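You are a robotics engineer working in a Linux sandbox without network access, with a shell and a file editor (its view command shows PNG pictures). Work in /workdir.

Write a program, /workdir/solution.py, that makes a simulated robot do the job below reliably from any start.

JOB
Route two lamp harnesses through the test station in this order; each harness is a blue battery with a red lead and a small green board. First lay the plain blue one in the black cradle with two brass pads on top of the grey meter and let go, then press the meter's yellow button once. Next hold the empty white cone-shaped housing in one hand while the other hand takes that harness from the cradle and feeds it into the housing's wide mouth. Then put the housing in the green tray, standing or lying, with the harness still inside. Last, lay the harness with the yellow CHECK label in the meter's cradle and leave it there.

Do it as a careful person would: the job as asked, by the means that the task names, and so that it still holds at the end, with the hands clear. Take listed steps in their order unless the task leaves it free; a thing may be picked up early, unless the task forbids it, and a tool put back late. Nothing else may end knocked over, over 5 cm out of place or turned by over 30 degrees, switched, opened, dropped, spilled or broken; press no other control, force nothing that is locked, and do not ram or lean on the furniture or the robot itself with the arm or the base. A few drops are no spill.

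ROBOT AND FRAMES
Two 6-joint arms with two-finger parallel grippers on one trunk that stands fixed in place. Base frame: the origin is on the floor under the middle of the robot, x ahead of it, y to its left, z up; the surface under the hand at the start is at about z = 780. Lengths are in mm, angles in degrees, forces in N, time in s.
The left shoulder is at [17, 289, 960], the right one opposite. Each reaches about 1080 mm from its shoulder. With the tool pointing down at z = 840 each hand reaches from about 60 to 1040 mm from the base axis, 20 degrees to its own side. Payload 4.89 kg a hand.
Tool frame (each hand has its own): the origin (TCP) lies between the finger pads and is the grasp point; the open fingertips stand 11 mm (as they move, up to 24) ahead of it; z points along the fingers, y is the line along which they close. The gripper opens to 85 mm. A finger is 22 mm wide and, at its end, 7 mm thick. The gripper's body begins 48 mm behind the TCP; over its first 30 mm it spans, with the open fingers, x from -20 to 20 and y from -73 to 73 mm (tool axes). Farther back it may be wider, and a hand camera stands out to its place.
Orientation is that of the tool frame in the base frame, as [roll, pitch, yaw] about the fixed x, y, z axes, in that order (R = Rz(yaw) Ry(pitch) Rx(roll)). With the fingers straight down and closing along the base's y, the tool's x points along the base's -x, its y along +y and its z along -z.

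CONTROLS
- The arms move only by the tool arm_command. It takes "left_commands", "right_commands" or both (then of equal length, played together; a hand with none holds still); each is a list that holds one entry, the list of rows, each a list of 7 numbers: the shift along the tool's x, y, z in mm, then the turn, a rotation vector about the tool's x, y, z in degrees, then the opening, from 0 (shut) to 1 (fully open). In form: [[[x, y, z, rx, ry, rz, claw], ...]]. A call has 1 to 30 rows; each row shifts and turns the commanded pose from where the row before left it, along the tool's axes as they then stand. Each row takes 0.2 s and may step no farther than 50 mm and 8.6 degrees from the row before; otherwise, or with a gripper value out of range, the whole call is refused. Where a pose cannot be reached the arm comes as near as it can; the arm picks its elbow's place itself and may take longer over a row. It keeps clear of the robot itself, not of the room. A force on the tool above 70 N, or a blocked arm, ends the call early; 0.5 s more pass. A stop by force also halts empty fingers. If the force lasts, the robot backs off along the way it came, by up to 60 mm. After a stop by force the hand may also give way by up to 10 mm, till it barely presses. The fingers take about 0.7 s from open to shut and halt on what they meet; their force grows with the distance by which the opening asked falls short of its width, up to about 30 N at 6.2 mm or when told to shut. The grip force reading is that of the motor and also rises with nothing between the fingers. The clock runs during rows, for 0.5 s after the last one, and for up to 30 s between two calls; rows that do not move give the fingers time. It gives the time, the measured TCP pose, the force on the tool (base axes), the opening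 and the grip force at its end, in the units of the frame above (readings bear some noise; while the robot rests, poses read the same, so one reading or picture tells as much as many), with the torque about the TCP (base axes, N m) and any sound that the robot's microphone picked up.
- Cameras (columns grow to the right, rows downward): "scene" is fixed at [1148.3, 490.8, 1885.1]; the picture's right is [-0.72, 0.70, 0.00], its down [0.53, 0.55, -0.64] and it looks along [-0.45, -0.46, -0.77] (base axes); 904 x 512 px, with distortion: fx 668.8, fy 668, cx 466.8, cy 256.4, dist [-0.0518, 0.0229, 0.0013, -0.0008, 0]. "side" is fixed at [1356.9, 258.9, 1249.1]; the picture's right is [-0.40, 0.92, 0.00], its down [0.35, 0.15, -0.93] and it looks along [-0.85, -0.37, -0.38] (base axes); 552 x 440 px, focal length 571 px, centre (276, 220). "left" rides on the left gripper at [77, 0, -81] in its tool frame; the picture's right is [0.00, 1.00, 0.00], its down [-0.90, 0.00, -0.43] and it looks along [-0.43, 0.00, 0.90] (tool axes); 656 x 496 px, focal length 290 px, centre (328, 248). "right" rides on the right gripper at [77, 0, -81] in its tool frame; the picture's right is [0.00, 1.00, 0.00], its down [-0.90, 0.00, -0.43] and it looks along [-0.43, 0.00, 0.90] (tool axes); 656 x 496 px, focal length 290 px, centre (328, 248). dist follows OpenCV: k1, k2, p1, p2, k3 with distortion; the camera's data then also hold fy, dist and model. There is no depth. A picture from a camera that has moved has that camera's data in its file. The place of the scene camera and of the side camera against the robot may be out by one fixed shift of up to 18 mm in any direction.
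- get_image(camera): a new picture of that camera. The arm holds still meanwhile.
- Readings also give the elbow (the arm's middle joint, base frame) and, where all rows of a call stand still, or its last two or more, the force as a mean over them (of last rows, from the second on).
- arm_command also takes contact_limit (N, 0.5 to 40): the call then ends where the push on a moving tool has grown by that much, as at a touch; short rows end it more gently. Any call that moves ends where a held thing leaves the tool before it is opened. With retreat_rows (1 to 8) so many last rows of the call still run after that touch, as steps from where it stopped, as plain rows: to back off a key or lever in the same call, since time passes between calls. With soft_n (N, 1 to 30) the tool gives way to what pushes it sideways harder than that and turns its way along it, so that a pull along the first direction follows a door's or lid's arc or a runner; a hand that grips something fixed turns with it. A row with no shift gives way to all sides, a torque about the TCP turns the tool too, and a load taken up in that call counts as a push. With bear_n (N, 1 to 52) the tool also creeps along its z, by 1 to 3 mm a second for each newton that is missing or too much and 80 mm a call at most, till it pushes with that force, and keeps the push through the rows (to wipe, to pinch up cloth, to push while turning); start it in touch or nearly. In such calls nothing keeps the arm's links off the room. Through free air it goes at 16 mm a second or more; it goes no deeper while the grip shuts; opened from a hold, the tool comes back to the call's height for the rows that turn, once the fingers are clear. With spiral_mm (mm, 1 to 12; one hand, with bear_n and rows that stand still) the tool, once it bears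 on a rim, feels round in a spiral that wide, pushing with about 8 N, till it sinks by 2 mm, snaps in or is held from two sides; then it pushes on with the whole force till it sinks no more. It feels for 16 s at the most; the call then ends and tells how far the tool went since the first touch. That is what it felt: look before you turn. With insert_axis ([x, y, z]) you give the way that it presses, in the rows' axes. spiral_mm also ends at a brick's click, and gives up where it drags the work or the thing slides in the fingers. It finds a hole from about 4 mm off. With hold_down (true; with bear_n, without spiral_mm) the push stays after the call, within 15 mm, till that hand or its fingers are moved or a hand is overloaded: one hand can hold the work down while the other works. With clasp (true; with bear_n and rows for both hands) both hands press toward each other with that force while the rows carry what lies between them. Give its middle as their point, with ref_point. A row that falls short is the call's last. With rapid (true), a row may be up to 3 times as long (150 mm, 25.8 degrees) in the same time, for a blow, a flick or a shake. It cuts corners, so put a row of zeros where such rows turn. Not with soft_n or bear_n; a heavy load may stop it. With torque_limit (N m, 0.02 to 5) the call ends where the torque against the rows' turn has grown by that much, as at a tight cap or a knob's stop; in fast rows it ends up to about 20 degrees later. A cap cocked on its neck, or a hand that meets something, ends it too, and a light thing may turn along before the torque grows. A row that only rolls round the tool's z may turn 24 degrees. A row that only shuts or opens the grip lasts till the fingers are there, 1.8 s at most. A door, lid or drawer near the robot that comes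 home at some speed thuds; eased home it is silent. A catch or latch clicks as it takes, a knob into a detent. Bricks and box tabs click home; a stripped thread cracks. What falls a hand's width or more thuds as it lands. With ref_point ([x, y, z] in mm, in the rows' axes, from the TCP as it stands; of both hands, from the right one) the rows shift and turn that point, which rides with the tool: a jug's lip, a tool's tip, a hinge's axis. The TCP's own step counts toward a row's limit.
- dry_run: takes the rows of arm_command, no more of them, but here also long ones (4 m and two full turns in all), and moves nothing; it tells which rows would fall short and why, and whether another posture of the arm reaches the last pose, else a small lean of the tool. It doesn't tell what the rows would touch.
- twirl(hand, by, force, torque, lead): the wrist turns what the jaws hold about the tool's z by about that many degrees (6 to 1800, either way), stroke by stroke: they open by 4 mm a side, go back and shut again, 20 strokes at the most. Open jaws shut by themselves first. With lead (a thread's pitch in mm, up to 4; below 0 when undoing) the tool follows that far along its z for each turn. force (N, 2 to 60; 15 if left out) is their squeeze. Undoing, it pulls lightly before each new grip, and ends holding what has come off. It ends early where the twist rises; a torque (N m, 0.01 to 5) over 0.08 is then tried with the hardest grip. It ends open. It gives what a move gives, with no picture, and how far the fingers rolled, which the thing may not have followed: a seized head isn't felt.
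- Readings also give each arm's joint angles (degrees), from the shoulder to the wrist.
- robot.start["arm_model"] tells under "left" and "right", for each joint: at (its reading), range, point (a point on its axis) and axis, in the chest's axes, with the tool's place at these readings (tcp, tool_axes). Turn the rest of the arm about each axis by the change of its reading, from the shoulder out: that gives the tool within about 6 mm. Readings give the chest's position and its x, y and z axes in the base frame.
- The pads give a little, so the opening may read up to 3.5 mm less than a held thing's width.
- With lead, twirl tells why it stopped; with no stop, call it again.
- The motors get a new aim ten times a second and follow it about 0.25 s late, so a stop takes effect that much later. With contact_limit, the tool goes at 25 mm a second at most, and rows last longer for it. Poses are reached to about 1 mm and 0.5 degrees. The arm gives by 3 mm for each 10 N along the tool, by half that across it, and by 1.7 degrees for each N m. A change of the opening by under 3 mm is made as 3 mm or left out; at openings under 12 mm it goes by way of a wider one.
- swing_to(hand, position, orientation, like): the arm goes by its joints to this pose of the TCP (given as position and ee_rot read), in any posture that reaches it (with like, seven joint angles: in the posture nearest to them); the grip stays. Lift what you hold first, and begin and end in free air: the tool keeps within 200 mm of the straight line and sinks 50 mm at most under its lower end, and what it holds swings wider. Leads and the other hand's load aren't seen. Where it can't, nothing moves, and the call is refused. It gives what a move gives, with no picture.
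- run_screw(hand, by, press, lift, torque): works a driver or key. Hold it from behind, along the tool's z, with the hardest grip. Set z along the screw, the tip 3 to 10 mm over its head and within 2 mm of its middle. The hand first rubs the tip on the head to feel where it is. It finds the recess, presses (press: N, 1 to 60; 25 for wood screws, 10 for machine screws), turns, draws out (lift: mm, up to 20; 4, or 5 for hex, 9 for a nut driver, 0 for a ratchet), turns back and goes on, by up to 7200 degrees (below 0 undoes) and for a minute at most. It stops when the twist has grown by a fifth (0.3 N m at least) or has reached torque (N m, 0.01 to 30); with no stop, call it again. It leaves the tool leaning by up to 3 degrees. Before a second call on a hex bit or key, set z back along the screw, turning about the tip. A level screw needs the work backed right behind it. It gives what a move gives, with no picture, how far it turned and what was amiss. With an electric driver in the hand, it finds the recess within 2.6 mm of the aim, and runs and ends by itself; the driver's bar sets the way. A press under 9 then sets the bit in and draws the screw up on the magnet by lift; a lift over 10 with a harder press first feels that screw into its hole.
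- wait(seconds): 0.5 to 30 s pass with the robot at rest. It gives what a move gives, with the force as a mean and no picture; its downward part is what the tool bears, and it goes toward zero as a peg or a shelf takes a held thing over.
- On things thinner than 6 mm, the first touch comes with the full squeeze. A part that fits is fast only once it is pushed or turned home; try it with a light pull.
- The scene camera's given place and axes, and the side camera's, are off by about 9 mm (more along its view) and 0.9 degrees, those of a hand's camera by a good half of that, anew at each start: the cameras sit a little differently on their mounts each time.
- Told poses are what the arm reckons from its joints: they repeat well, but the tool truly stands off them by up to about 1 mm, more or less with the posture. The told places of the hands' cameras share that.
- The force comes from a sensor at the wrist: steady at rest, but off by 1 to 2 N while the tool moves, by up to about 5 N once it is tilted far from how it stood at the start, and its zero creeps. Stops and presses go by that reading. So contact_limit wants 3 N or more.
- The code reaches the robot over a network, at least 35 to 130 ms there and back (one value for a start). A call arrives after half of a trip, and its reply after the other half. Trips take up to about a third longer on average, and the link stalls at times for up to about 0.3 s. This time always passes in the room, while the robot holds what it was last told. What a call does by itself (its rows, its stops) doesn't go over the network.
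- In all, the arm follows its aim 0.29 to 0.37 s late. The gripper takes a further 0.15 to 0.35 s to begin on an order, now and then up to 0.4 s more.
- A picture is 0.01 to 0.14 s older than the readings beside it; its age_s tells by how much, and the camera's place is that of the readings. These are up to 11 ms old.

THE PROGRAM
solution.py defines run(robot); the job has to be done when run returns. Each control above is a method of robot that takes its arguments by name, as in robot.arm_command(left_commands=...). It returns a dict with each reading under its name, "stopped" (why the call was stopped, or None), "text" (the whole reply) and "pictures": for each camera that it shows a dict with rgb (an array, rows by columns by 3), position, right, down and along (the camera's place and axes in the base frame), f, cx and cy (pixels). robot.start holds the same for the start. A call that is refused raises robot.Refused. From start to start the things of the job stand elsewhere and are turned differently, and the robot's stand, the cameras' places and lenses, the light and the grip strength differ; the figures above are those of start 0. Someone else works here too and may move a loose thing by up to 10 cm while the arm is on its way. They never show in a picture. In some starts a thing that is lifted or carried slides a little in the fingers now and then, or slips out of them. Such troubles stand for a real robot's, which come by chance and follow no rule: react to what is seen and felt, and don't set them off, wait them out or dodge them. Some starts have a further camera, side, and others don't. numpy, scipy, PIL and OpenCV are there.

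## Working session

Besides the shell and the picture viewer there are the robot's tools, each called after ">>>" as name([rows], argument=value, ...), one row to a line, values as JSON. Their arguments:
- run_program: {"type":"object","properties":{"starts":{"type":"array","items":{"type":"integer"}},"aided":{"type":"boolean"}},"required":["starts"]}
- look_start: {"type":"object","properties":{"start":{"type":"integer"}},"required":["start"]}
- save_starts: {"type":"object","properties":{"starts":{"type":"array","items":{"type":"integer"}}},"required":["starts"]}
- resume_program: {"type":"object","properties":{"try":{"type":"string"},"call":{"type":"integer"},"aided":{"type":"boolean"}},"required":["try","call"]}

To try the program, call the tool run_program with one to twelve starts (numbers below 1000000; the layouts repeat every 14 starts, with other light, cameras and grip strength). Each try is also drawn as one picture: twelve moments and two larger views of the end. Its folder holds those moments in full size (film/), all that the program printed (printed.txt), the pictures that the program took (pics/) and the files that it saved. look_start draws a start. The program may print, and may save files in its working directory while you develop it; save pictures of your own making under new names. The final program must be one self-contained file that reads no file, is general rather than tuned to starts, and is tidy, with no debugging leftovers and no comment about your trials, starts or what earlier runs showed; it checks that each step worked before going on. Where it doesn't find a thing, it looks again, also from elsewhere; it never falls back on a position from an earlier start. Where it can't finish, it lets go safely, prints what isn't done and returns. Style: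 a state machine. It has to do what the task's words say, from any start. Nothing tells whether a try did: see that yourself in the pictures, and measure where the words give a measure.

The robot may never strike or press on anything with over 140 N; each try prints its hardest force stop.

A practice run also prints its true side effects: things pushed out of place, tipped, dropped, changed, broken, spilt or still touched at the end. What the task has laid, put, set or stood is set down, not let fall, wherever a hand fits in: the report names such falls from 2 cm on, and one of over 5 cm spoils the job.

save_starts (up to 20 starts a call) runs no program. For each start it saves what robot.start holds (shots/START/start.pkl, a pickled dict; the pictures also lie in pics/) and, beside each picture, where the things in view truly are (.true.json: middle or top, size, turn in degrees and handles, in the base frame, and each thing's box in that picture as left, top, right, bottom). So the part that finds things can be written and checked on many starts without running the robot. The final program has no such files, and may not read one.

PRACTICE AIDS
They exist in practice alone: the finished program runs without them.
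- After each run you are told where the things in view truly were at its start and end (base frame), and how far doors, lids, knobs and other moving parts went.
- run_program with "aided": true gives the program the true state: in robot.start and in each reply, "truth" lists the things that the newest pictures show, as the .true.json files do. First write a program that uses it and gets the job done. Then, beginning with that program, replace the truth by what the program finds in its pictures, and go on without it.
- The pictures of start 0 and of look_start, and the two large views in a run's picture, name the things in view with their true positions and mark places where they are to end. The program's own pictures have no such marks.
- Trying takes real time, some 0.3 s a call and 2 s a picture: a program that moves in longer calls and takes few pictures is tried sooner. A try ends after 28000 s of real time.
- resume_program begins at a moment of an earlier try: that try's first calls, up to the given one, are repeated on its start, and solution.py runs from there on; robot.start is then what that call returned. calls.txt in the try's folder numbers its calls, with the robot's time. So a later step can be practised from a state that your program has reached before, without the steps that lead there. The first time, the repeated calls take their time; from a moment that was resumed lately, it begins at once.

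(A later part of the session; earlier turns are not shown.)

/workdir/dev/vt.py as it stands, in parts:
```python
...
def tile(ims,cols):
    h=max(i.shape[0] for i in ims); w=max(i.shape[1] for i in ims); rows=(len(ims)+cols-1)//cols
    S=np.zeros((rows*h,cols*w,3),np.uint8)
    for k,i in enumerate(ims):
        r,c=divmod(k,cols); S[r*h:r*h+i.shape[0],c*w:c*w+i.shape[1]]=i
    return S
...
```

>>> run_program(starts=[100,101,102,103,104,105,106,107,108,109,110,111], aided=true)

```text
start 100: the program ran to its end; ended at 216 s after 101 calls; force stops 0; side effects: none; picture: runs/013_start100/film.png
truly, at the start (base frame, mm): battery middle [738.0, 100.0, 789.0], turned -90.0 degrees; meter cradle top [1005.0, -20.0, 836.0], turned -90.0 degrees; yellow test button middle [932.0, -65.0, 835.0], slid to -0.0 (shut 0.0, open 4.0); empty housing middle [811.0, -79.0, 816.0], turned -180.0 degrees; green pass tray top [518.0, -40.0, 784.0], turned 41.0 degrees; suspect battery middle [738.0, 220.0, 789.0], turned -90.0 degrees; driver board middle [718.0, 191.0, 782.0], turned to -0.0 degrees (shut 0.0, open 170.0); green pass tray middle [518.0, -40.0, 805.0], turned 41.0 degrees; driver board middle [720.0, 77.0, 782.0], turned to -0.0 degrees (shut 0.0, open 170.0)
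truly, at the end (base frame, mm): battery middle [514.0, -30.0, 823.0], turned -128.0 degrees; meter cradle top [1005.0, -20.0, 836.0], turned -90.0 degrees; yellow test button middle [932.0, -65.0, 835.0], slid to -0.0 (shut 0.0, open 4.0); empty housing middle [517.0, -37.0, 820.0], turned 165.0 degrees; green pass tray top [518.0, -40.0, 784.0], turned 41.0 degrees; suspect battery middle [1005.0, -19.0, 845.0], turned -45.0 degrees; battery lead middle [981.0, -48.0, 844.0], turned to 0.1 degrees (shut 0.0, open 110.0); battery lead middle [979.0, -57.0, 843.0], turned to -0.3 degrees (shut 0.0, open 110.0); driver board middle [1012.0, -53.0, 837.0], turned to -0.0 degrees (shut 0.0, open 170.0); battery lead middle [994.0, -64.0, 840.0], turned to 0.1 degrees (shut 0.0, open 110.0); battery lead middle [985.0, -64.0, 842.0], turned to 0.1 degrees (shut 0.0, open 110.0); tester mains switch middle [923.0, 210.0, 812.0], turned to -24.0 degrees (shut -24.0, open 24.0); press ram middle [876.0, 704.0, 1079.0], slid to 0.0 (shut 0.0, open 105.0); hand brush middle [1400.0, 149.0, 1059.0], turned -82.0 degrees
truly, parts that move: yellow test button slides from 0 (shut) to 4 (open) mm: -0 at the start, -0 to 4 on the way, -0 at the end; driver board turns from 0 (shut) to 170 (open) degrees: -0 at the start, -0 to -0 on the way, -0 at the end; driver board turns from 0 (shut) to 170 (open) degrees: -0 at the start, -0 to -0 on the way, -0 at the end; tester mains switch turns from -24 (shut) to 24 (open) degrees: -24 at the start, -24 to -24 on the way, -24 at the end; battery lead turns from 0 (shut) to 110 (open) degrees: -0 at the start, -0 to -0 on the way, -0 at the end; battery lead turns from 0 (shut) to 110 (open) degrees: -0 at the start, -0 to -0 on the way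, -0 at the end; battery lead turns from 0 (shut) to 110 (open) degrees: 0.2 at the start, 0.2 to 0.2 on the way, 0.2 at the end; battery lead turns from 0 (shut) to 110 (open) degrees: -0 at the start, -0.5 to -0 on the way, -0.5 at the end
The job is done.

start 101: the program ran to its end; ended at 211 s after 101 calls; force stops 0; side effects: none; picture: runs/013_start101/film.png
truly, at the start (base frame, mm): battery middle [688.0, 50.0, 789.0], turned -90.0 degrees; meter cradle top [955.0, -70.0, 836.0], turned -90.0 degrees; yellow test button middle [882.0, -115.0, 835.0], slid to -0.0 (shut 0.0, open 4.0); empty housing middle [573.0, 48.0, 816.0], turned 49.0 degrees; green pass tray top [527.0, -320.0, 784.0], turned 89.0 degrees; suspect battery middle [688.0, 170.0, 789.0], turned -90.0 degrees; green pass tray middle [527.0, -320.0, 805.0], turned 89.0 degrees; driver board middle [668.0, 141.0, 782.0], turned to -0.0 degrees (shut 0.0, open 170.0); driver board middle [670.0, 27.0, 782.0], turned to -0.0 degrees (shut 0.0, open 170.0)
truly, at the end (base frame, mm): battery middle [530.0, -322.0, 827.0], turned -176.0 degrees; meter cradle top [955.0, -70.0, 836.0], turned -90.0 degrees; yellow test button middle [882.0, -115.0, 835.0], slid to -0.0 (shut 0.0, open 4.0); empty housing middle [529.0, -322.0, 820.0], turned 44.0 degrees; green pass tray top [527.0, -320.0, 784.0], turned 89.0 degrees; suspect battery middle [945.0, -70.0, 845.0], turned -16.0 degrees; battery lead middle [938.0, -107.0, 844.0], turned to -0.2 degrees (shut 0.0, open 110.0); battery lead middle [941.0, -115.0, 843.0], turned to -0.3 degrees (shut 0.0, open 110.0); driver board middle [967.0, -96.0, 837.0], turned to -0.0 degrees (shut 0.0, open 170.0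); battery lead middle [957.0, -115.0, 841.0], turned to 0.2 degrees (shut 0.0, open 110.0); battery lead middle [949.0, -119.0, 842.0], turned to -0.1 degrees (shut 0.0, open 110.0); tester mains switch middle [873.0, 160.0, 812.0], turned to -24.0 degrees (shut -24.0, open 24.0); press ram middle [826.0, 654.0, 1079.0], slid to 0.0 (shut 0.0, open 105.0)
truly, parts that move: yellow test button slides from 0 (shut) to 4 (open) mm: -0 at the start, -0 to 4 on the way, -0 at the end; driver board turns from 0 (shut) to 170 (open) degrees: -0 at the start, -0 to -0 on the way, -0 at the end; driver board turns from 0 (shut) to 170 (open) degrees: -0 at the start, -0 to -0 on the way, -0 at the end; tester mains switch turns from -24 (shut) to 24 (open) degrees: -24 at the start, -24 to -24 on the way, -24 at the end; battery lead turns from 0 (shut) to 110 (open) degrees: -0 at the start, -0 to -0 on the way, -0 at the end; battery lead turns from 0 (shut) to 110 (open) degrees: 0.2 at the start, 0.2 to 0.2 on the way, 0.2 at the end; battery lead turns from 0 (shut) to 110 (open) degrees: -0 at the start, -0 to 0.4 on the way, 0.4 at the end; red air valve lever turns from 0 (shut) to 90 (open) degrees: 0 at the start, 0 to 0 on the way, 0 at the end
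The job is done.

start 102: the program ran to its end; ended at 218 s after 102 calls; force stops 0; side effects: none; picture: runs/013_start102/film.png
truly, at the start (base frame, mm): battery middle [738.0, 150.0, 789.0], turned -90.0 degrees; meter cradle top [1005.0, 30.0, 836.0], turned -90.0 degrees; yellow test button middle [932.0, -15.0, 835.0], slid to -0.0 (shut 0.0, open 4.0); empty housing middle [761.0, -229.0, 816.0], turned -5.0 degrees; green pass tray top [447.0, -159.0, 784.0], turned -179.0 degrees; suspect battery middle [738.0, 270.0, 789.0], turned -90.0 degrees; green pass tray middle [447.0, -159.0, 805.0], turned -179.0 degrees; driver board middle [718.0, 241.0, 782.0], turned to -0.0 degrees (shut 0.0, open 170.0); driver board middle [720.0, 127.0, 782.0], turned to -0.0 degrees (shut 0.0, open 170.0)
truly, at the end (base frame, mm): battery middle [454.0, -153.0, 821.0], turned 157.0 degrees; meter cradle top [1005.0, 30.0, 836.0], turned -90.0 degrees; yellow test button middle [932.0, -15.0, 835.0], slid to -0.0 (shut 0.0, open 4.0); empty housing middle [446.0, -156.0, 820.0], turned -39.0 degrees; green pass tray top [447.0, -159.0, 784.0], turned -179.0 degrees; suspect battery middle [1004.0, 31.0, 845.0], turned -38.0 degrees; battery lead middle [984.0, -1.0, 844.0], turned to 0.8 degrees (shut 0.0, open 110.0); battery lead middle [983.0, -10.0, 843.0], turned to -0.6 degrees (shut 0.0, open 110.0); driver board middle [1014.0, -1.0, 837.0], turned to 0.1 degrees (shut 0.0, open 170.0); battery lead middle [998.0, -15.0, 840.0], turned to 0.9 degrees (shut 0.0, open 110.0); battery lead middle [989.0, -17.0, 841.0], turned to 0.6 degrees (shut 0.0, open 110.0); tester mains switch middle [923.0, 260.0, 812.0], turned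 to -24.0 degrees (shut -24.0, open 24.0)
truly, parts that move: yellow test button slides from 0 (shut) to 4 (open) mm: -0 at the start, -0 to 2.9 on the way, -0 at the end; driver board turns from 0 (shut) to 170 (open) degrees: -0 at the start, -0 to -0 on the way, -0 at the end; driver board turns from 0 (shut) to 170 (open) degrees: -0 at the start, -0 to -0 on the way, -0 at the end; tester mains switch turns from -24 (shut) to 24 (open) degrees: -24 at the start, -24 to -24 on the way, -24 at the end; battery lead turns from 0 (shut) to 110 (open) degrees: -0 at the start, -0.2 to -0 on the way, -0.2 at the end; battery lead turns from 0 (shut) to 110 (open) degrees: 0.2 at the start, 0.2 to 1 on the way, 1 at the end; battery lead turns from 0 (shut) to 110 (open) degrees: -0 at the start, -0 to -0 on the way, -0 at the end; battery lead turns from 0 (shut) to 110 (open) degrees: -0 at the start, -0 to -0 on the way, -0 at the end
The job is done.

start 103: the program ran to its end; ended at 191 s after 100 calls; force stops 0; side effects: none; picture: runs/013_start103/film.png
truly, at the start (base frame, mm): battery middle [638.0, 150.0, 789.0], turned -90.0 degrees; meter cradle top [905.0, 30.0, 836.0], turned -90.0 degrees; yellow test button middle [832.0, -15.0, 835.0], slid to -0.0 (shut 0.0, open 4.0); empty housing middle [717.0, 65.0, 816.0], turned 163.0 degrees; green pass tray top [445.0, -184.0, 784.0], turned 44.0 degrees; suspect battery middle [638.0, 270.0, 789.0], turned -90.0 degrees; green pass tray middle [445.0, -184.0, 805.0], turned 44.0 degrees; driver board middle [618.0, 241.0, 782.0], turned to -0.0 degrees (shut 0.0, open 170.0); driver board middle [620.0, 127.0, 782.0], turned to -0.0 degrees (shut 0.0, open 170.0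); tester mains switch middle [823.0, 260.0, 812.0], turned to -24.0 degrees (shut -24.0, open 24.0); sprung thread contact middle [900.0, 306.0, 871.0], slid to -0.0 (shut 0.0, open 4.0)
truly, at the end (base frame, mm): battery middle [444.0, -190.0, 821.0], turned 52.0 degrees; meter cradle top [905.0, 30.0, 836.0], turned -90.0 degrees; yellow test button middle [832.0, -15.0, 835.0], slid to -0.0 (shut 0.0, open 4.0); empty housing middle [444.0, -181.0, 820.0], turned -150.0 degrees; green pass tray top [445.0, -184.0, 784.0], turned 44.0 degrees; suspect battery middle [895.0, 32.0, 845.0], turned -4.0 degrees; battery lead middle [457.0, -193.0, 867.0], turned to -17.9 degrees (shut 0.0, open 110.0); battery lead middle [451.0, -197.0, 864.0], turned to 3.3 degrees (shut 0.0, open 110.0); driver board middle [460.0, -184.0, 842.0], turned to -18.7 degrees (shut 0.0, open 170.0); green pass tray middle [445.0, -184.0, 805.0], turned 44.0 degrees; driver board middle [922.0, 10.0, 837.0], turned to 2.2 degrees (shut 0.0, open 170.0); battery lead middle [909.0, -16.0, 842.0], turned to -0.3 degrees (shut 0.0, open 110.0); sprung thread contact middle [900.0, 306.0, 871.0], slid to -0.0 (shut 0.0, open 4.0); tester mains switch middle [823.0, 260.0, 812.0], turned to -24.0 degrees (shut -24.0, open 24.0)
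truly, parts that move: yellow test button slides from 0 (shut) to 4 (open) mm: -0 at the start, -0 to 4 on the way, -0 at the end; driver board turns from 0 (shut) to 170 (open) degrees: -0 at the start, -0.4 to -0 on the way, -0.4 at the end; driver board turns from 0 (shut) to 170 (open) degrees: -0 at the start, -0 to -0 on the way, -0 at the end; tester mains switch turns from -24 (shut) to 24 (open) degrees: -24 at the start, -24 to -24 on the way, -24 at the end; sprung thread contact slides from 0 (shut) to 4 (open) mm: -0 at the start, -0 to -0 on the way, -0 at the end; battery lead turns from 0 (shut) to 110 (open) degrees: -0 at the start, -0 to -0 on the way, -0 at the end; battery lead turns from 0 (shut) to 110 (open) degrees: 0.2 at the start, 0.2 to 0.2 on the way, 0.2 at the end; battery lead turns from 0 (shut) to 110 (open) degrees: -0 at the start, -0 to -0 on the way, -0 at the end
The job is done.

start 104: the program ran to its end; ended at 266 s after 124 calls; force stops 0; side effects: none; picture: runs/013_start104/film.png
truly, at the start (base frame, mm): battery middle [688.0, 150.0, 789.0], turned -90.0 degrees; meter cradle top [955.0, 30.0, 836.0], turned -90.0 degrees; yellow test button middle [882.0, -15.0, 835.0], slid to -0.0 (shut 0.0, open 4.0); empty housing middle [868.0, 182.0, 816.0], turned 123.0 degrees; green pass tray top [743.0, -207.0, 784.0], turned -85.0 degrees; suspect battery middle [688.0, 270.0, 789.0], turned -90.0 degrees; driver board middle [668.0, 241.0, 782.0], turned to -0.0 degrees (shut 0.0, open 170.0); green pass tray middle [743.0, -207.0, 805.0], turned -85.0 degrees; tester mains switch middle [873.0, 260.0, 812.0], turned to -24.0 degrees (shut -24.0, open 24.0); driver board middle [670.0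, 127.0, 782.0], turned to -0.0 degrees (shut 0.0, open 170.0); press ram middle [826.0, 754.0, 1079.0], slid to 0.0 (shut 0.0, open 105.0); red air valve lever middle [955.0, 520.0, 885.0], turned to 0.0 degrees (shut 0.0, open 90.0)
truly, at the end (base frame, mm): battery middle [743.0, -209.0, 828.0], turned -158.0 degrees; meter cradle top [955.0, 30.0, 836.0], turned -90.0 degrees; yellow test button middle [882.0, -15.0, 835.0], slid to -0.0 (shut 0.0, open 4.0); empty housing middle [741.0, -209.0, 820.0], turned 127.0 degrees; green pass tray top [743.0, -207.0, 784.0], turned -85.0 degrees; suspect battery middle [947.0, 30.0, 845.0], turned -19.0 degrees; battery lead middle [938.0, -6.0, 844.0], turned to -0.0 degrees (shut 0.0, open 110.0); battery lead middle [940.0, -15.0, 843.0], turned to -0.2 degrees (shut 0.0, open 110.0); driver board middle [967.0, 2.0, 837.0], turned to -0.1 degrees (shut 0.0, open 170.0); battery lead middle [956.0, -16.0, 841.0], turned to -0.1 degrees (shut 0.0, open 110.0); battery lead middle [948.0, -20.0, 842.0], turned to -0.0 degrees (shut 0.0, open 110.0); tester mains switch middle [873.0, 260.0, 812.0], turned to -24.0 degrees (shut -24.0, open 24.0); battery lead middle [736.0, -210.0, 864.0], turned to 3.2 degrees (shut 0.0, open 110.0); battery lead middle [730.0, -211.0, 871.0], turned to -4.8 degrees (shut 0.0, open 110.0); battery lead middle [722.0, -213.0, 871.0], turned to -6.4 degrees (shut 0.0, open 110.0); driver board middle [723.0, -210.0, 844.0], turned to -13.4 degrees (shut 0.0, open 170.0)
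truly, parts that move: yellow test button slides from 0 (shut) to 4 (open) mm: -0 at the start, -0 to 4 on the way, -0 at the end; driver board turns from 0 (shut) to 170 (open) degrees: -0 at the start, -0 to -0 on the way, -0 at the end; tester mains switch turns from -24 (shut) to 24 (open) degrees: -24 at the start, -24 to -24 on the way, -24 at the end; driver board turns from 0 (shut) to 170 (open) degrees: -0 at the start, -0 to -0 on the way, -0 at the end; press ram slides from 0 (shut) to 105 (open) mm: 0 at the start, 0 to 0 on the way, 0 at the end; red air valve lever turns from 0 (shut) to 90 (open) degrees: 0 at the start, 0 to 0 on the way, 0 at the end; battery lead turns from 0 (shut) to 110 (open) degrees: -0 at the start, -0 to -0 on the way, -0 at the end; battery lead turns from 0 (shut) to 110 (open) degrees: 0.2 at the start, 0.2 to 0.2 on the way, 0.2 at the end
TAKE_HOUSING: something is in the way of the fingers at the housing
TAKE_HOUSING: something is in the way of the fingers at the housing
TAKE_HOUSING: something is in the way of the fingers at the housing
TAKE_HOUSING: something is in the way of the fingers at the housing
The job is done.

start 105: the program ran to its end; ended at 248 s after 119 calls; force stops 0; side effects: none; picture: runs/013_start105/film.png
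truly, at the start (base frame, mm): battery middle [638.0, 100.0, 789.0], turned -90.0 degrees; meter cradle top [905.0, -20.0, 836.0], turned -90.0 degrees; yellow test button middle [832.0, -65.0, 835.0], slid to -0.0 (shut 0.0, open 4.0); empty housing middle [661.0, -186.0, 816.0], turned -140.0 degrees; green pass tray top [416.0, -8.0, 784.0], turned 161.0 degrees; suspect battery middle [638.0, 220.0, 789.0], turned -90.0 degrees; driver board middle [618.0, 191.0, 782.0], turned to -0.0 degrees (shut 0.0, open 170.0); driver board middle [620.0, 77.0, 782.0], turned to -0.0 degrees (shut 0.0, open 170.0); green pass tray middle [416.0, -8.0, 805.0], turned 161.0 degrees; tester mains switch middle [823.0, 210.0, 812.0], turned to -24.0 degrees (shut -24.0, open 24.0)
truly, at the end (base frame, mm): battery middle [421.0, 1.0, 821.0], turned -162.0 degrees; meter cradle top [905.0, -20.0, 836.0], turned -90.0 degrees; yellow test button middle [832.0, -65.0, 835.0], slid to -0.0 (shut 0.0, open 4.0); empty housing middle [415.0, -5.0, 820.0], turned -135.0 degrees; green pass tray top [416.0, -8.0, 784.0], turned 161.0 degrees; suspect battery middle [895.0, -20.0, 845.0], turned -16.0 degrees; battery lead middle [889.0, -57.0, 844.0], turned to 0.0 degrees (shut 0.0, open 110.0); battery lead middle [891.0, -66.0, 843.0], turned to -2.0 degrees (shut 0.0, open 110.0); driver board middle [917.0, -47.0, 838.0], turned to 0.1 degrees (shut 0.0, open 170.0); battery lead middle [907.0, -65.0, 841.0], turned to -0.1 degrees (shut 0.0, open 110.0); battery lead middle [900.0, -70.0, 842.0], turned to 0.4 degrees (shut 0.0, open 110.0); tester mains switch middle [823.0, 210.0, 812.0], turned to -24.0 degrees (shut -24.0, open 24.0); press ram middle [776.0, 704.0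, 1079.0], slid to 0.0 (shut 0.0, open 105.0); thin nylon block middle [706.0, 722.0, 840.0], turned -78.0 degrees; red air valve lever middle [905.0, 470.0, 885.0], turned to 0.0 degrees (shut 0.0, open 90.0); air hose middle [834.0, 734.0, 913.0]
truly, parts that move: yellow test button slides from 0 (shut) to 4 (open) mm: -0 at the start, -0 to 2.9 on the way, -0 at the end; driver board turns from 0 (shut) to 170 (open) degrees: -0 at the start, -0 to -0 on the way, -0 at the end; driver board turns from 0 (shut) to 170 (open) degrees: -0 at the start, -0.3 to -0 on the way, -0.3 at the end; tester mains switch turns from -24 (shut) to 24 (open) degrees: -24 at the start, -24 to -24 on the way, -24 at the end; battery lead turns from 0 (shut) to 110 (open) degrees: -0 at the start, -0 to 0.4 on the way, 0.4 at the end; battery lead turns from 0 (shut) to 110 (open) degrees: 0.2 at the start, 0.1 to 0.2 on the way, 0.2 at the end; battery lead turns from 0 (shut) to 110 (open) degrees: -0 at the start, -0.1 to -0 on the way, -0.1 at the end; battery lead turns from 0 (shut) to 110 (open) degrees: -0 at the start, -0.2 to -0 on the way, -0.2 at the end
The job is done.

start 106: the program ran to its end; ended at 247 s after 117 calls; force stops 0; side effects: none; picture: runs/013_start106/film.png
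truly, at the start (base frame, mm): battery middle [738.0, 100.0, 789.0], turned -90.0 degrees; meter cradle top [1005.0, -20.0, 836.0], turned -90.0 degrees; yellow test button middle [932.0, -65.0, 835.0], slid to -0.0 (shut 0.0, open 4.0); empty housing middle [969.0, -158.0, 816.0], turned 72.0 degrees; green pass tray top [504.0, -63.0, 784.0], turned 25.0 degrees; suspect battery middle [738.0, 220.0, 789.0], turned -90.0 degrees; driver board middle [718.0, 191.0, 782.0], turned to -0.0 degrees (shut 0.0, open 170.0); driver board middle [720.0, 77.0, 782.0], turned to -0.0 degrees (shut 0.0, open 170.0); green pass tray middle [504.0, -63.0, 805.0], turned 25.0 degrees
truly, at the end (base frame, mm): battery middle [502.0, -50.0, 823.0], turned -144.0 degrees; meter cradle top [1005.0, -20.0, 836.0], turned -90.0 degrees; yellow test button middle [932.0, -65.0, 835.0], slid to -0.0 (shut 0.0, open 4.0); empty housing middle [502.0, -58.0, 820.0], turned 62.0 degrees; green pass tray top [504.0, -63.0, 784.0], turned 25.0 degrees; suspect battery middle [1005.0, -21.0, 845.0], turned -45.0 degrees; battery lead middle [981.0, -50.0, 844.0], turned to 0.2 degrees (shut 0.0, open 110.0); battery lead middle [979.0, -59.0, 843.0], turned to 0.2 degrees (shut 0.0, open 110.0); driver board middle [1011.0, -55.0, 837.0], turned to -0.0 degrees (shut 0.0, open 170.0); battery lead middle [993.0, -66.0, 840.0], turned to -0.3 degrees (shut 0.0, open 110.0); battery lead middle [984.0, -66.0, 841.0], turned to 0.1 degrees (shut 0.0, open 110.0); tester mains switch middle [923.0, 210.0, 812.0], turned to -24.0 degrees (shut -24.0, open 24.0); press ram middle [876.0, 704.0, 1079.0], slid to 0.0 (shut 0.0, open 105.0); hand brush middle [1400.0, 149.0, 1059.0], turned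 -82.0 degrees
truly, parts that move: yellow test button slides from 0 (shut) to 4 (open) mm: -0 at the start, -0 to 4 on the way, -0 at the end; driver board turns from 0 (shut) to 170 (open) degrees: -0 at the start, -0 to -0 on the way, -0 at the end; driver board turns from 0 (shut) to 170 (open) degrees: -0 at the start, -0 to -0 on the way, -0 at the end; tester mains switch turns from -24 (shut) to 24 (open) degrees: -24 at the start, -24 to -24 on the way, -24 at the end; battery lead turns from 0 (shut) to 110 (open) degrees: -0 at the start, -0 to -0 on the way, -0 at the end; battery lead turns from 0 (shut) to 110 (open) degrees: 0.2 at the start, 0.2 to 0.2 on the way, 0.2 at the end; battery lead turns from 0 (shut) to 110 (open) degrees: -0 at the start, -0 to -0 on the way, -0 at the end; battery lead turns from 0 (shut) to 110 (open) degrees: -0 at the start, -0 to -0 on the way, -0 at the end
The job is done.

start 107: the program ran to its end; ended at 214 s after 102 calls; force stops 0; side effects: none; picture: runs/013_start107/film.png
truly, at the start (base frame, mm): battery middle [688.0, 150.0, 789.0], turned -90.0 degrees; meter cradle top [955.0, 30.0, 836.0], turned -90.0 degrees; yellow test button middle [882.0, -15.0, 835.0], slid to -0.0 (shut 0.0, open 4.0); empty housing middle [718.0, -59.0, 816.0], turned 34.0 degrees; green pass tray top [409.0, -114.0, 784.0], turned 15.0 degrees; suspect battery middle [688.0, 270.0, 789.0], turned -90.0 degrees; driver board middle [668.0, 241.0, 782.0], turned to -0.0 degrees (shut 0.0, open 170.0); driver board middle [670.0, 127.0, 782.0], turned to -0.0 degrees (shut 0.0, open 170.0); green pass tray middle [409.0, -114.0, 805.0], turned 15.0 degrees; tester mains switch middle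 [873.0, 260.0, 812.0], turned to -24.0 degrees (shut -24.0, open 24.0)
truly, at the end (base frame, mm): battery middle [413.0, -107.0, 821.0], turned -171.0 degrees; meter cradle top [955.0, 30.0, 836.0], turned -90.0 degrees; yellow test button middle [882.0, -15.0, 835.0], slid to -0.0 (shut 0.0, open 4.0); empty housing middle [409.0, -114.0, 820.0], turned 0.0 degrees; green pass tray top [409.0, -114.0, 784.0], turned 15.0 degrees; suspect battery middle [945.0, 30.0, 845.0], turned -19.0 degrees; battery lead middle [937.0, -6.0, 844.0], turned to 0.5 degrees (shut 0.0, open 110.0); battery lead middle [938.0, -15.0, 843.0], turned to -0.3 degrees (shut 0.0, open 110.0); driver board middle [966.0, 3.0, 837.0], turned to 0.0 degrees (shut 0.0, open 170.0); battery lead middle [955.0, -15.0, 840.0], turned to -0.2 degrees (shut 0.0, open 110.0); battery lead middle [947.0, -19.0, 841.0], turned to 0.2 degrees (shut 0.0, open 110.0); tester mains switch middle [873.0, 260.0, 812.0], turned to -24.0 degrees (shut -24.0, open 24.0); press ram middle [826.0, 754.0, 1079.0], slid to 0.0 (shut 0.0, open 105.0)
truly, parts that move: yellow test button slides from 0 (shut) to 4 (open) mm: -0 at the start, -0 to 4 on the way, -0 at the end; driver board turns from 0 (shut) to 170 (open) degrees: -0 at the start, -0 to -0 on the way, -0 at the end; driver board turns from 0 (shut) to 170 (open) degrees: -0 at the start, -0 to -0 on the way, -0 at the end; tester mains switch turns from -24 (shut) to 24 (open) degrees: -24 at the start, -24 to -24 on the way, -24 at the end; battery lead turns from 0 (shut) to 110 (open) degrees: 0.2 at the start, 0.2 to 0.2 on the way, 0.2 at the end; battery lead turns from 0 (shut) to 110 (open) degrees: -0 at the start, -0 to -0 on the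 way, -0 at the end; red air valve lever turns from 0 (shut) to 90 (open) degrees: 0 at the start, 0 to 0 on the way, 0 at the end; battery lead turns from 0 (shut) to 110 (open) degrees: -0 at the start, -0 to -0 on the way, -0 at the end
The job is done.

start 108: the program ran to its end; ended at 229 s after 105 calls; force stops 0; side effects: none; picture: runs/013_start108/film.png
truly, at the start (base frame, mm): battery middle [638.0, 50.0, 789.0], turned -90.0 degrees; meter cradle top [905.0, -70.0, 836.0], turned -90.0 degrees; yellow test button middle [832.0, -115.0, 835.0], slid to -0.0 (shut 0.0, open 4.0); empty housing middle [770.0, -189.0, 816.0], turned -76.0 degrees; green pass tray top [383.0, -284.0, 784.0], turned 25.0 degrees; suspect battery middle [638.0, 170.0, 789.0], turned -90.0 degrees; green pass tray middle [383.0, -284.0, 805.0], turned 25.0 degrees; driver board middle [618.0, 141.0, 782.0], turned to -0.0 degrees (shut 0.0, open 170.0); driver board middle [620.0, 27.0, 782.0], turned to -0.0 degrees (shut 0.0, open 170.0)
truly, at the end (base frame, mm): battery middle [387.0, -278.0, 823.0], turned -156.0 degrees; meter cradle top [905.0, -70.0, 836.0], turned -90.0 degrees; yellow test button middle [832.0, -115.0, 835.0], slid to -0.0 (shut 0.0, open 4.0); empty housing middle [386.0, -286.0, 820.0], turned -75.0 degrees; green pass tray top [383.0, -284.0, 784.0], turned 25.0 degrees; suspect battery middle [895.0, -72.0, 845.0], turned -15.0 degrees; battery lead middle [890.0, -108.0, 844.0], turned to 0.4 degrees (shut 0.0, open 110.0); battery lead middle [892.0, -117.0, 843.0], turned to -0.6 degrees (shut 0.0, open 110.0); driver board middle [918.0, -97.0, 837.0], turned to 0.4 degrees (shut 0.0, open 170.0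); battery lead middle [909.0, -116.0, 841.0], turned to -0.2 degrees (shut 0.0, open 110.0); battery lead middle [901.0, -121.0, 842.0], turned to 0.1 degrees (shut 0.0, open 110.0); tester mains switch middle [823.0, 160.0, 812.0], turned to -24.0 degrees (shut -24.0, open 24.0); sprung thread contact middle [900.0, 206.0, 871.0], slid to -0.0 (shut 0.0, open 4.0); press ram middle [776.0, 654.0, 1079.0], slid to 0.0 (shut 0.0, open 105.0); red air valve lever middle [905.0, 420.0, 885.0], turned to 0.0 degrees (shut 0.0, open 90.0); hand brush middle [1300.0, 100.0, 1059.0], turned -82.0 degrees
truly, parts that move: yellow test button slides from 0 (shut) to 4 (open) mm: -0 at the start, -0 to 4 on the way, -0 at the end; driver board turns from 0 (shut) to 170 (open) degrees: -0 at the start, -0 to -0 on the way, -0 at the end; driver board turns from 0 (shut) to 170 (open) degrees: -0 at the start, -0 to -0 on the way, -0 at the end; tester mains switch turns from -24 (shut) to 24 (open) degrees: -24 at the start, -24 to -24 on the way, -24 at the end; sprung thread contact slides from 0 (shut) to 4 (open) mm: -0 at the start, -0 to -0 on the way, -0 at the end; red air valve lever turns from 0 (shut) to 90 (open) degrees: 0 at the start, 0 to 0 on the way, 0 at the end; battery lead turns from 0 (shut) to 110 (open) degrees: -0 at the start, -0 to -0 on the way, -0 at the end; battery lead turns from 0 (shut) to 110 (open) degrees: 0.2 at the start, 0.2 to 0.2 on the way, 0.2 at the end
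The job is done.

start 109: the program ran to its end; ended at 180 s after 89 calls; force stops 0; side effects: none; picture: runs/013_start109/film.png
truly, at the start (base frame, mm): battery middle [688.0, 100.0, 789.0], turned -90.0 degrees; meter cradle top [955.0, -20.0, 836.0], turned -90.0 degrees; yellow test button middle [882.0, -65.0, 835.0], slid to -0.0 (shut 0.0, open 4.0); empty housing middle [807.0, 118.0, 816.0], turned -25.0 degrees; green pass tray top [462.0, -122.0, 784.0], turned 118.0 degrees; suspect battery middle [688.0, 220.0, 789.0], turned -90.0 degrees; green pass tray middle [462.0, -122.0, 805.0], turned 118.0 degrees; driver board middle [670.0, 77.0, 782.0], turned to -0.0 degrees (shut 0.0, open 170.0); press ram middle [826.0, 704.0, 1079.0], slid to 0.0 (shut 0.0, open 105.0); driver board middle [668.0, 191.0, 782.0], turned to -0.0 degrees (shut 0.0, open 170.0)
truly, at the end (base frame, mm): battery middle [455.0, -170.0, 798.0], turned 164.0 degrees; meter cradle top [955.0, -20.0, 836.0], turned -90.0 degrees; yellow test button middle [882.0, -65.0, 835.0], slid to -0.0 (shut 0.0, open 4.0); empty housing middle [460.0, -159.0, 806.0], turned -25.0 degrees; green pass tray top [462.0, -122.0, 784.0], turned 118.0 degrees; suspect battery middle [688.0, 220.0, 789.0], turned -90.0 degrees; green pass tray middle [462.0, -122.0, 805.0], turned 118.0 degrees; driver board middle [437.0, -185.0, 807.0], turned to -10.5 degrees (shut 0.0, open 170.0); driver board middle [668.0, 191.0, 782.0], turned to -0.0 degrees (shut 0.0, open 170.0); tester mains switch middle [873.0, 210.0, 812.0], turned to -24.0 degrees (shut -24.0, open 24.0)
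truly, parts that move: yellow test button slides from 0 (shut) to 4 (open) mm: -0 at the start, -0 to 4 on the way, -0 at the end; driver board turns from 0 (shut) to 170 (open) degrees: -0 at the start, -0 to -0 on the way, -0 at the end; press ram slides from 0 (shut) to 105 (open) mm: 0 at the start, 0 to 0 on the way, 0 at the end; driver board turns from 0 (shut) to 170 (open) degrees: -0 at the start, -0 to -0 on the way, -0 at the end; tester mains switch turns from -24 (shut) to 24 (open) degrees: -24 at the start, -24 to -24 on the way, -24 at the end; battery lead turns from 0 (shut) to 110 (open) degrees: 0.2 at the start, 0.2 to 0.2 on the way, 0.2 at the end; red air valve lever turns from 0 (shut) to 90 (open) degrees: 0 at the start, 0 to 0 on the way, 0 at the end; battery lead turns from 0 (shut) to 110 (open) degrees: -0 at the start, -0.1 to -0 on the way, -0.1 at the end
STOW: the harness is not in the housing
TAKE_HOUSING: the housing is out of reach
TAKE_HOUSING: the housing is out of reach
TAKE_HOUSING: the housing is out of reach
TAKE_HOUSING: the housing is out of reach
TAKE_HOUSING: the housing is out of reach
TAKE_HOUSING: the housing is out of reach
TAKE_HOUSING: the housing is out of reach
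TAKE_HOUSING: the housing is out of reach
Not done: feeding it into the housing, putting the housing in the tray, laying the CHECK harness in the cradle

start 110: the program ran to its end; ended at 212 s after 101 calls; force stops 0; side effects: none; picture: runs/013_start110/film.png
truly, at the start (base frame, mm): battery middle [738.0, 100.0, 789.0], turned -90.0 degrees; meter cradle top [1005.0, -20.0, 836.0], turned -90.0 degrees; yellow test button middle [932.0, -65.0, 835.0], slid to -0.0 (shut 0.0, open 4.0); empty housing middle [773.0, -18.0, 816.0], turned -6.0 degrees; green pass tray top [475.0, -101.0, 784.0], turned 81.0 degrees; suspect battery middle [738.0, 220.0, 789.0], turned -90.0 degrees; battery lead middle [691.0, 202.0, 786.0], turned to -0.0 degrees (shut 0.0, open 110.0); driver board middle [718.0, 191.0, 782.0], turned to -0.0 degrees (shut 0.0, open 170.0); green pass tray middle [475.0, -101.0, 805.0], turned 81.0 degrees; driver board middle [720.0, 77.0, 782.0], turned to -0.0 degrees (shut 0.0, open 170.0)
truly, at the end (base frame, mm): battery middle [478.0, -98.0, 828.0], turned 167.0 degrees; meter cradle top [1005.0, -20.0, 836.0], turned -90.0 degrees; yellow test button middle [932.0, -65.0, 835.0], slid to -0.0 (shut 0.0, open 4.0); empty housing middle [476.0, -97.0, 820.0], turned -26.0 degrees; green pass tray top [475.0, -101.0, 784.0], turned 81.0 degrees; suspect battery middle [1005.0, -21.0, 845.0], turned -44.0 degrees; battery lead middle [986.0, -66.0, 841.0], turned to 0.0 degrees (shut 0.0, open 110.0); driver board middle [1013.0, -55.0, 837.0], turned to -0.0 degrees (shut 0.0, open 170.0); tester mains switch middle [923.0, 210.0, 812.0], turned to -24.0 degrees (shut -24.0, open 24.0); press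 ram middle [876.0, 704.0, 1079.0], slid to 0.0 (shut 0.0, open 105.0)
truly, parts that move: yellow test button slides from 0 (shut) to 4 (open) mm: -0 at the start, -0 to 4 on the way, -0 at the end; battery lead turns from 0 (shut) to 110 (open) degrees: -0 at the start, -0 to -0 on the way, 0 at the end; driver board turns from 0 (shut) to 170 (open) degrees: -0 at the start, -0 to -0 on the way, -0 at the end; driver board turns from 0 (shut) to 170 (open) degrees: -0 at the start, -0 to -0 on the way, -0 at the end; tester mains switch turns from -24 (shut) to 24 (open) degrees: -24 at the start, -24 to -24 on the way, -24 at the end; battery lead turns from 0 (shut) to 110 (open) degrees: -0 at the start, -0 to -0 on the way, -0 at the end; battery lead turns from 0 (shut) to 110 (open) degrees: 0.2 at the start, 0.2 to 0.2 on the way, 0.2 at the end; battery lead turns from 0 (shut) to 110 (open) degrees: -0 at the start, -0.1 to -0 on the way, -0.1 at the end
The job is done.

start 111: the program ran to its end; ended at 209 s after 99 calls; force stops 0; side effects: none; picture: runs/013_start111/film.png
truly, at the start (base frame, mm): battery middle [738.0, 100.0, 789.0], turned -90.0 degrees; meter cradle top [1005.0, -20.0, 836.0], turned -90.0 degrees; yellow test button middle [932.0, -65.0, 835.0], slid to -0.0 (shut 0.0, open 4.0); empty housing middle [536.0, 42.0, 816.0], turned -13.0 degrees; green pass tray top [645.0, -117.0, 784.0], turned -88.0 degrees; suspect battery middle [738.0, 220.0, 789.0], turned -90.0 degrees; green pass tray middle [645.0, -117.0, 805.0], turned -88.0 degrees; driver board middle [718.0, 191.0, 782.0], turned to -0.0 degrees (shut 0.0, open 170.0)
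truly, at the end (base frame, mm): battery middle [645.0, -119.0, 827.0], turned 179.0 degrees; meter cradle top [1005.0, -20.0, 836.0], turned -90.0 degrees; yellow test button middle [932.0, -65.0, 835.0], slid to -0.0 (shut 0.0, open 4.0); empty housing middle [644.0, -119.0, 820.0], turned -21.0 degrees; green pass tray top [645.0, -117.0, 784.0], turned -88.0 degrees; suspect battery middle [1005.0, -21.0, 845.0], turned -45.0 degrees; battery lead middle [981.0, -50.0, 844.0], turned to -0.9 degrees (shut 0.0, open 110.0); driver board middle [1011.0, -55.0, 837.0], turned to -0.0 degrees (shut 0.0, open 170.0); battery lead middle [993.0, -66.0, 840.0], turned to 0.4 degrees (shut 0.0, open 110.0); battery lead middle [984.0, -66.0, 841.0], turned to 0.0 degrees (shut 0.0, open 110.0); sprung thread contact middle [1000.0, 256.0, 871.0], slid to -0.0 (shut 0.0, open 4.0); tester mains switch middle [923.0, 210.0, 812.0], turned to -24.0 degrees (shut -24.0, open 24.0); battery lead middle [637.0, -118.0, 864.0], turned to -0.8 degrees (shut 0.0, open 110.0); battery lead middle [632.0, -117.0, 871.0], turned to -7.1 degrees (shut 0.0, open 110.0); battery lead middle [624.0, -117.0, 871.0], turned to 0.5 degrees (shut 0.0, open 110.0); driver board middle [627.0, -113.0, 844.0], turned to -10.8 degrees (shut 0.0, open 170.0)
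truly, parts that move: yellow test button slides from 0 (shut) to 4 (open) mm: -0 at the start, -0 to 4 on the way, -0 at the end; driver board turns from 0 (shut) to 170 (open) degrees: -0 at the start, -0 to -0 on the way, -0 at the end; driver board turns from 0 (shut) to 170 (open) degrees: -0 at the start, -0 to -0 on the way, -0 at the end; tester mains switch turns from -24 (shut) to 24 (open) degrees: -24 at the start, -24 to -24 on the way, -24 at the end; sprung thread contact slides from 0 (shut) to 4 (open) mm: -0 at the start, -0 to -0 on the way, -0 at the end; driver board turns from 0 (shut) to 170 (open) degrees: -0 at the start, -0 to -0 on the way, -0 at the end; battery lead turns from 0 (shut) to 110 (open) degrees: -0 at the start, -0 to -0 on the way, -0 at the end; battery lead turns from 0 (shut) to 110 (open) degrees: -0 at the start, -0 to 0.3 on the way, 0.3 at the end
The job is done.
```

```bash
cd /workdir; sed -n '/^FEED/,/^RECOVER/p' runs/013_start109/log.txt | cut -c1-220 | head -50; echo ======; sed -n '/^TAKE_HOUSING/,/^PICK_TESTED/p' runs/013_start104/log.txt | cut -c1-220 | head -70; ls runs/013_start109/pics/*.png | tail -22 | xargs -n1 basename | tr '\n' ' '
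```

```text
FEED
 look 53 left
      TRUE in hand plain [ 4.2 -0.4 33.2] -19.0 90
      TRUE in hand housing [-28.5   0.6  16.6] -25.0 1
    held housing [-28.2   0.   16.3] -> [-26.4   0.   16.5] turn 0.0 gap 63.6
 look 54 right
      TRUE in hand plain [ 4.2 -0.4 33.2] -19.0 90
      TRUE in hand housing [-28.5   0.6  16.6] -25.0 1
    held plain [ 5.3  0.  33.5] -> [ 5.3  0.  33.5] turn 0.0 gap 18.5
  at left [620.1  -1.2 882.2] az-80 q [ 10.  36. 111. 172.  39. 122.]
  at right [ 646.8 -116.7  959.2] az100 q [   0.   25.   95.  110.   46. -104.]
 look 57 left
      TRUE in hand plain [ 4.5  0.1 34.1] -170.0 1
      TRUE in hand housing [-28.3   0.7  15.7] -45.0 1
    held housing [-26.4   0.   16.5] -> [-26.4   0.   16.5] turn 0.0 gap 63.6
 look 58 right
      TRUE in hand plain [ 4.5  0.1 34.1] -170.0 1
      TRUE in hand housing [-28.3   0.7  15.7] -45.0 1
    held plain [ 5.3  0.  33.5] -> [ 5.3  0.  33.5] turn 0.0 gap 18.5
  feel right {'contact_limit': 3.0} at [629.8 -17.6 904.9] goal [629.9 -17.9 899.1] F [-0.6  0.2  0.6] stopped in row 30 (right hand): the force on the tool change [] 132.7
  grip right 25 24.7 0.1
 look 65 left
      TRUE plain [623.0, 0.0, 858.0] 2
      TRUE in hand housing [-28.1   0.2  15.6] -45.0 1
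    held housing [-26.4   0.   16.5] -> [-26.4   0.   16.5] turn 0.0 gap 63.6
    blue in 0.262
STOW
  at left [ 463.9 -122.8  921.4] az-75 q [ 29.  30. 120. 195.  54. 149.]
 look 67 left
      TRUE plain [464.0, -121.0, 897.0] 4
      TRUE in hand housing [-28.4   1.1  16. ] -40.0 1
    held housing [-26.4   0.   16.5] -> [-27.7   0.   17.4] turn 0.0 gap 63.6
    tray 0.35 --; suspect 0.00 --
    tray there 0.88
  feel left {'contact_limit': 6.0} at [ 464.2 -123.3  864.7] goal [ 464.1 -123.2  864.7] F [-1.2 -2.6 -5.4] None [] 145.9
  feel left {'contact_limit': 3.0} at [ 463.5 -122.9  852.8] goal [ 464.1 -123.2  844.7] F [-1.7 -2.2 -4.1] stopped in row 11 (left hand): the force on the tool changed [] 148.6
 look 74 left
      TRUE plain [455.0, -170.0, 798.0] 89
    housing 0.83 [ 461.  -159.5  806.3] az-100 el16
    blue in 0.0
!! Setback('the harness is not in the housing')
RECOVER
======
TAKE_HOUSING
  at left [871.9 181.3 918.3] az-50 q [ -4.  46.  85. 172.  48. 142.]
 look 38 left
    tray 0.80 [ 746.3 -209.6] 6; housing 1.00 [869.4 180.3 816. ] az0 el90; plain 0.93 [956.6  29.1 845. ] az46 el0 s1 w27; suspect 0.00 --
  feel left {'contact_limit': 4.0} at [871.3 177.5 858.5] goal [871.  178.4 848.3] F [ 2.  -1.4  1. ] stopped in row 23 (left hand): the force on the tool changed [] 90.6
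!! Setback('something is in the way of the fingers at the housing')
RECOVER
  grip right 12.0 12.0 0.0
TAKE_HOUSING
  at left [871.3 178.  917.7] az-60 q [ -5.  47.  82. 160.  42. 130.]
 look 44 left
    tray 1.00 [ 740.4 -207.6] 4; housing 1.00 [868.9 180.4 816. ] az0 el90; plain 0.91 [956.4  29.2 845. ] az46 el0 s1 w27; suspect 0.00 --
  feel left {'contact_limit': 4.0} at [869.6 178.2 854.3] goal [870.1 178.2 848.3] F [ 1.5 -1.3  1.1] stopped in row 24 (left hand): the force on the tool changed [] 103.0
!! Setback('something is in the way of the fingers at the housing')
RECOVER
  grip right 24.0 24.0 0.1
TAKE_HOUSING
  at left [870.2 178.1 918.7] az-70 q [ -6.  48.  77. 144.  37. 114.]
 look 50 left
    tray 1.00 [ 744.5 -209.5] 6; housing 1.00 [869.3 180.1 816. ] az0 el90; plain 0.89 [956.1  28.7 845. ] az46 el0 s1 w27; suspect 0.00 --
  feel left {'contact_limit': 4.0} at [870.7 177.4 849.2] goal [870.1 177.8 848.3] F [ 2.1 -1.   0.6] stopped in row 24 (left hand): the force on the tool changed [] 115.8
!! Setback('something is in the way of the fingers at the housing')
RECOVER
  grip right 36.0 36.0 0.0
TAKE_HOUSING
  at left [871.6 178.9 918.8] az-40 q [ -2.  46.  88. 180.  57. 153.]
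 look 56 left
    tray 0.45 --; housing 1.00 [869.4 179.5 816. ] az0 el90; plain 0.91 [957.   29.2 845. ] az46 el0 s1 w27; suspect 0.00 --
  feel left {'contact_limit': 4.0} at [871.1 177.2 863.3] goal [871.3 177.9 848.3] F [ 1.2 -1.2  0.7] stopped in row 21 (left hand): the force on the tool changed [] 127.9
!! Setback('something is in the way of the fingers at the housing')
RECOVER
  grip right 48.0 48.0 0.1
TAKE_HOUSING
  at left [870.  177.2 918.3] az-80 q [ -6.  49.  69. 124.  35.  96.]
 look 62 left
    tray 1.00 [ 742.8 -212.3] 2; housing 1.00 [868.5 179.4 816. ] az0 el90; plain 0.92 [956.   28.2 845. ] az46 el0 s1 w27; suspect 0.00 --
  feel left {'contact_limit': 4.0} at [869.1 176.6 848.1] goal [868.9 177.  848.3] F [ 1.7 -0.9  0.2] None [] 140.9
  grip left 61.0 64.0 10.1
PICK_TESTED
009_right.png 013_right.png 026_right.png 037_right.png 039_right.png 050_left.png 059_right.png 069_left.png 070_right.png 074_left.png 075_right.png 083_left.png 086_left.png 094_left.png 098_left.png 100_left.png 102_left.png 105_left.png 107_left.png 109_left.png 110_left.png 112_left.png 
```

```bash
cd /workdir; ls runs/013_start104/pics/*.png | xargs -n1 basename | tr '\n' ' '; cat > dev/tile.py <<'E'
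import sys,cv2,numpy as np
sys.path.insert(0,'dev'); import vt
cols=int(sys.argv[1]); sc=float(sys.argv[2])
ims=[cv2.resize(cv2.imread(p),None,fx=sc,fy=sc,interpolation=cv2.INTER_AREA) for p in sys.argv[3:]]
cv2.imwrite('v/a.png',vt.tile(ims,cols))
E
python dev/tile.py 3 0.8 runs/013_start109/pics/{083,086,094}_left.png runs/013_start109/pics/098_left.png runs/013_start104/pics/050_left.png
```

```text
000_left.png 000_right.png 000_scene.png 000_side.png 001_scene.png 002_left.png 003_left.png 004_right.png 006_right.png 009_right.png 013_right.png 026_right.png 037_right.png 039_right.png 050_left.png 057_left.png 065_left.png 073_left.png 081_left.png 090_right.png 099_left.png 100_right.png 105_left.png 106_right.png 114_left.png 118_left.png 126_left.png 132_right.png 144_right.png 153_right.png 
```

View /workdir/v/a.png

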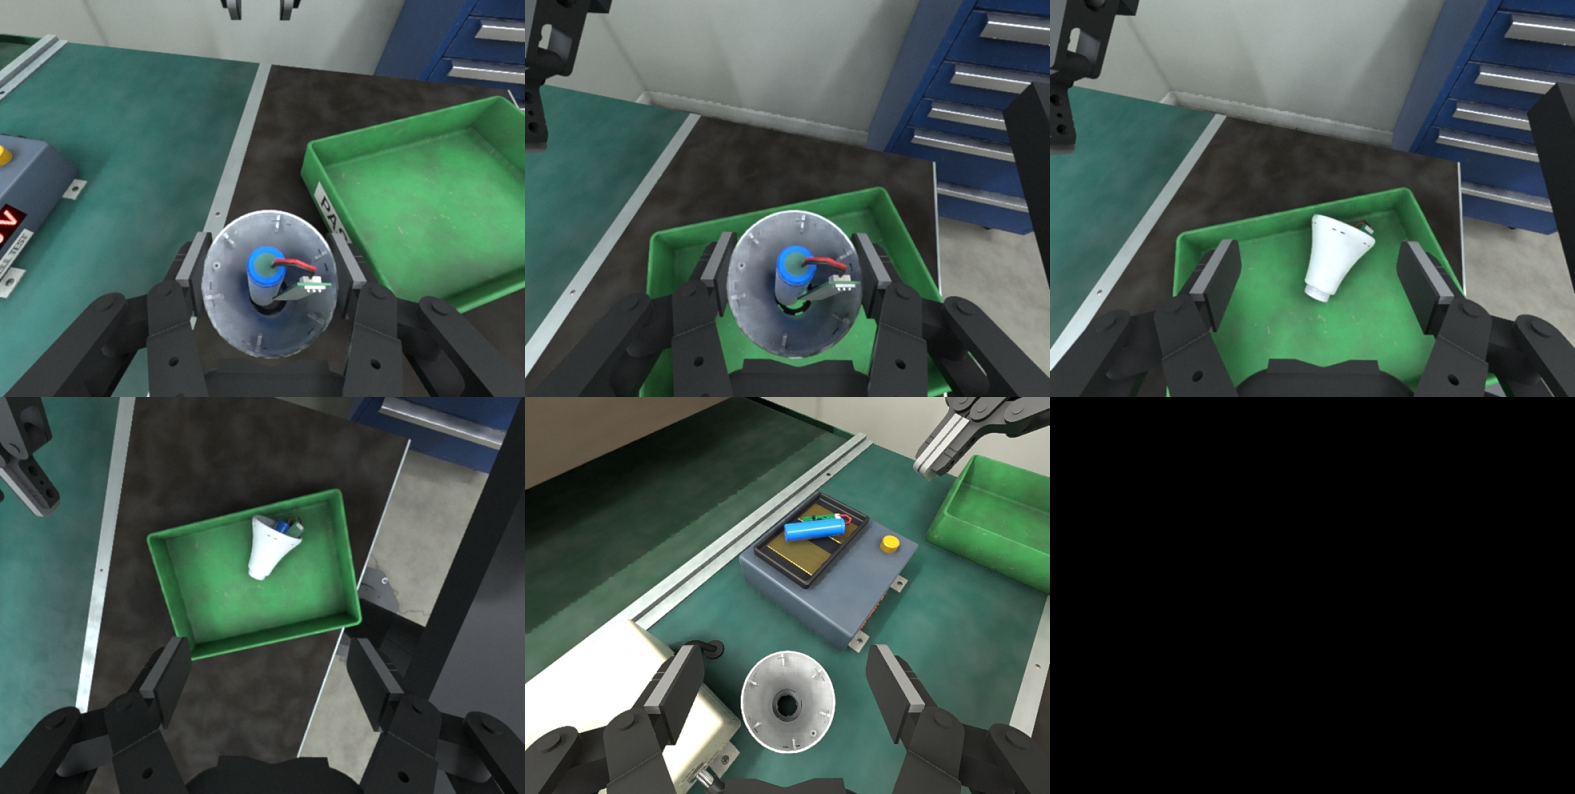

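```bash
cd /workdir; grep -n "tester" runs/013_start104/log.txt | sed -e 's/; tray.*//' | cut -c1-200; for r in runs/013_start1*; do echo $r $(grep -o "tester [0-9.]* [^;]*" $r/log.txt | tr '\n' '|'); done | cut -c1-200
```

```text
3:    meter 0.86 [942.   43.6] 0.5 b[868.9  -2.4]; tester 0.55 --
7:    meter 0.29 --; tester 0.35 --
11:    meter 0.70 [948.2  28.7] -0.3 b[874.1 -15.8]; tester 0.32 --
14:    meter 0.84 [955.8  31.5] 0.3 b[882.6 -13.5]; tester 0.37 --; housing 0.55 --
runs/013_start100 tester 0.27 --|tester 0.72 [1003.6 243.6] 90|tester 0.45 --|tester 0.41 --|
runs/013_start101 tester 0.55 --|tester 0.72 [953.9 202.7] 92|tester 0.31 --|tester 0.00 --|
runs/013_start102 tester 0.66 [976. 319.1] 90|tester 0.71 [1001.8 301.2] 90|tester 0.43 --|tester 0.00 --|
runs/013_start103 tester 0.59 --|tester 0.66 [904.3 299.3] 89|tester 0.25 --|tester 0.23 --|
runs/013_start104 tester 0.55 --|tester 0.35 --|tester 0.32 --|tester 0.37 --|
runs/013_start105 tester 0.26 --|tester 0.69 [907.5 250.5] 92|tester 0.49 --|tester 0.26 --|
runs/013_start106 tester 0.23 --|tester 0.57 --|tester 0.43 --|tester 0.24 --|
runs/013_start107 tester 0.81 [934. 300.8] 90|tester 0.72 [956.9 303.3] 91|tester 0.47 --|tester 0.23 --|
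runs/013_start108 tester 0.97 [916.4 195.1] 90|tester 0.65 [906.6 198.2] 89|tester 0.37 --|tester 0.00 --|
runs/013_start109 tester 0.43 --|tester 0.70 [956. 251.7] 90|tester 0.41 --|tester 0.27 --|
runs/013_start110 tester 0.56 --|tester 0.60 --|tester 0.44 --|tester 0.31 --|
runs/013_start111 tester 0.57 --|tester 0.71 [999.2 252. ] 91|tester 0.30 --|tester 0.00 --|
```

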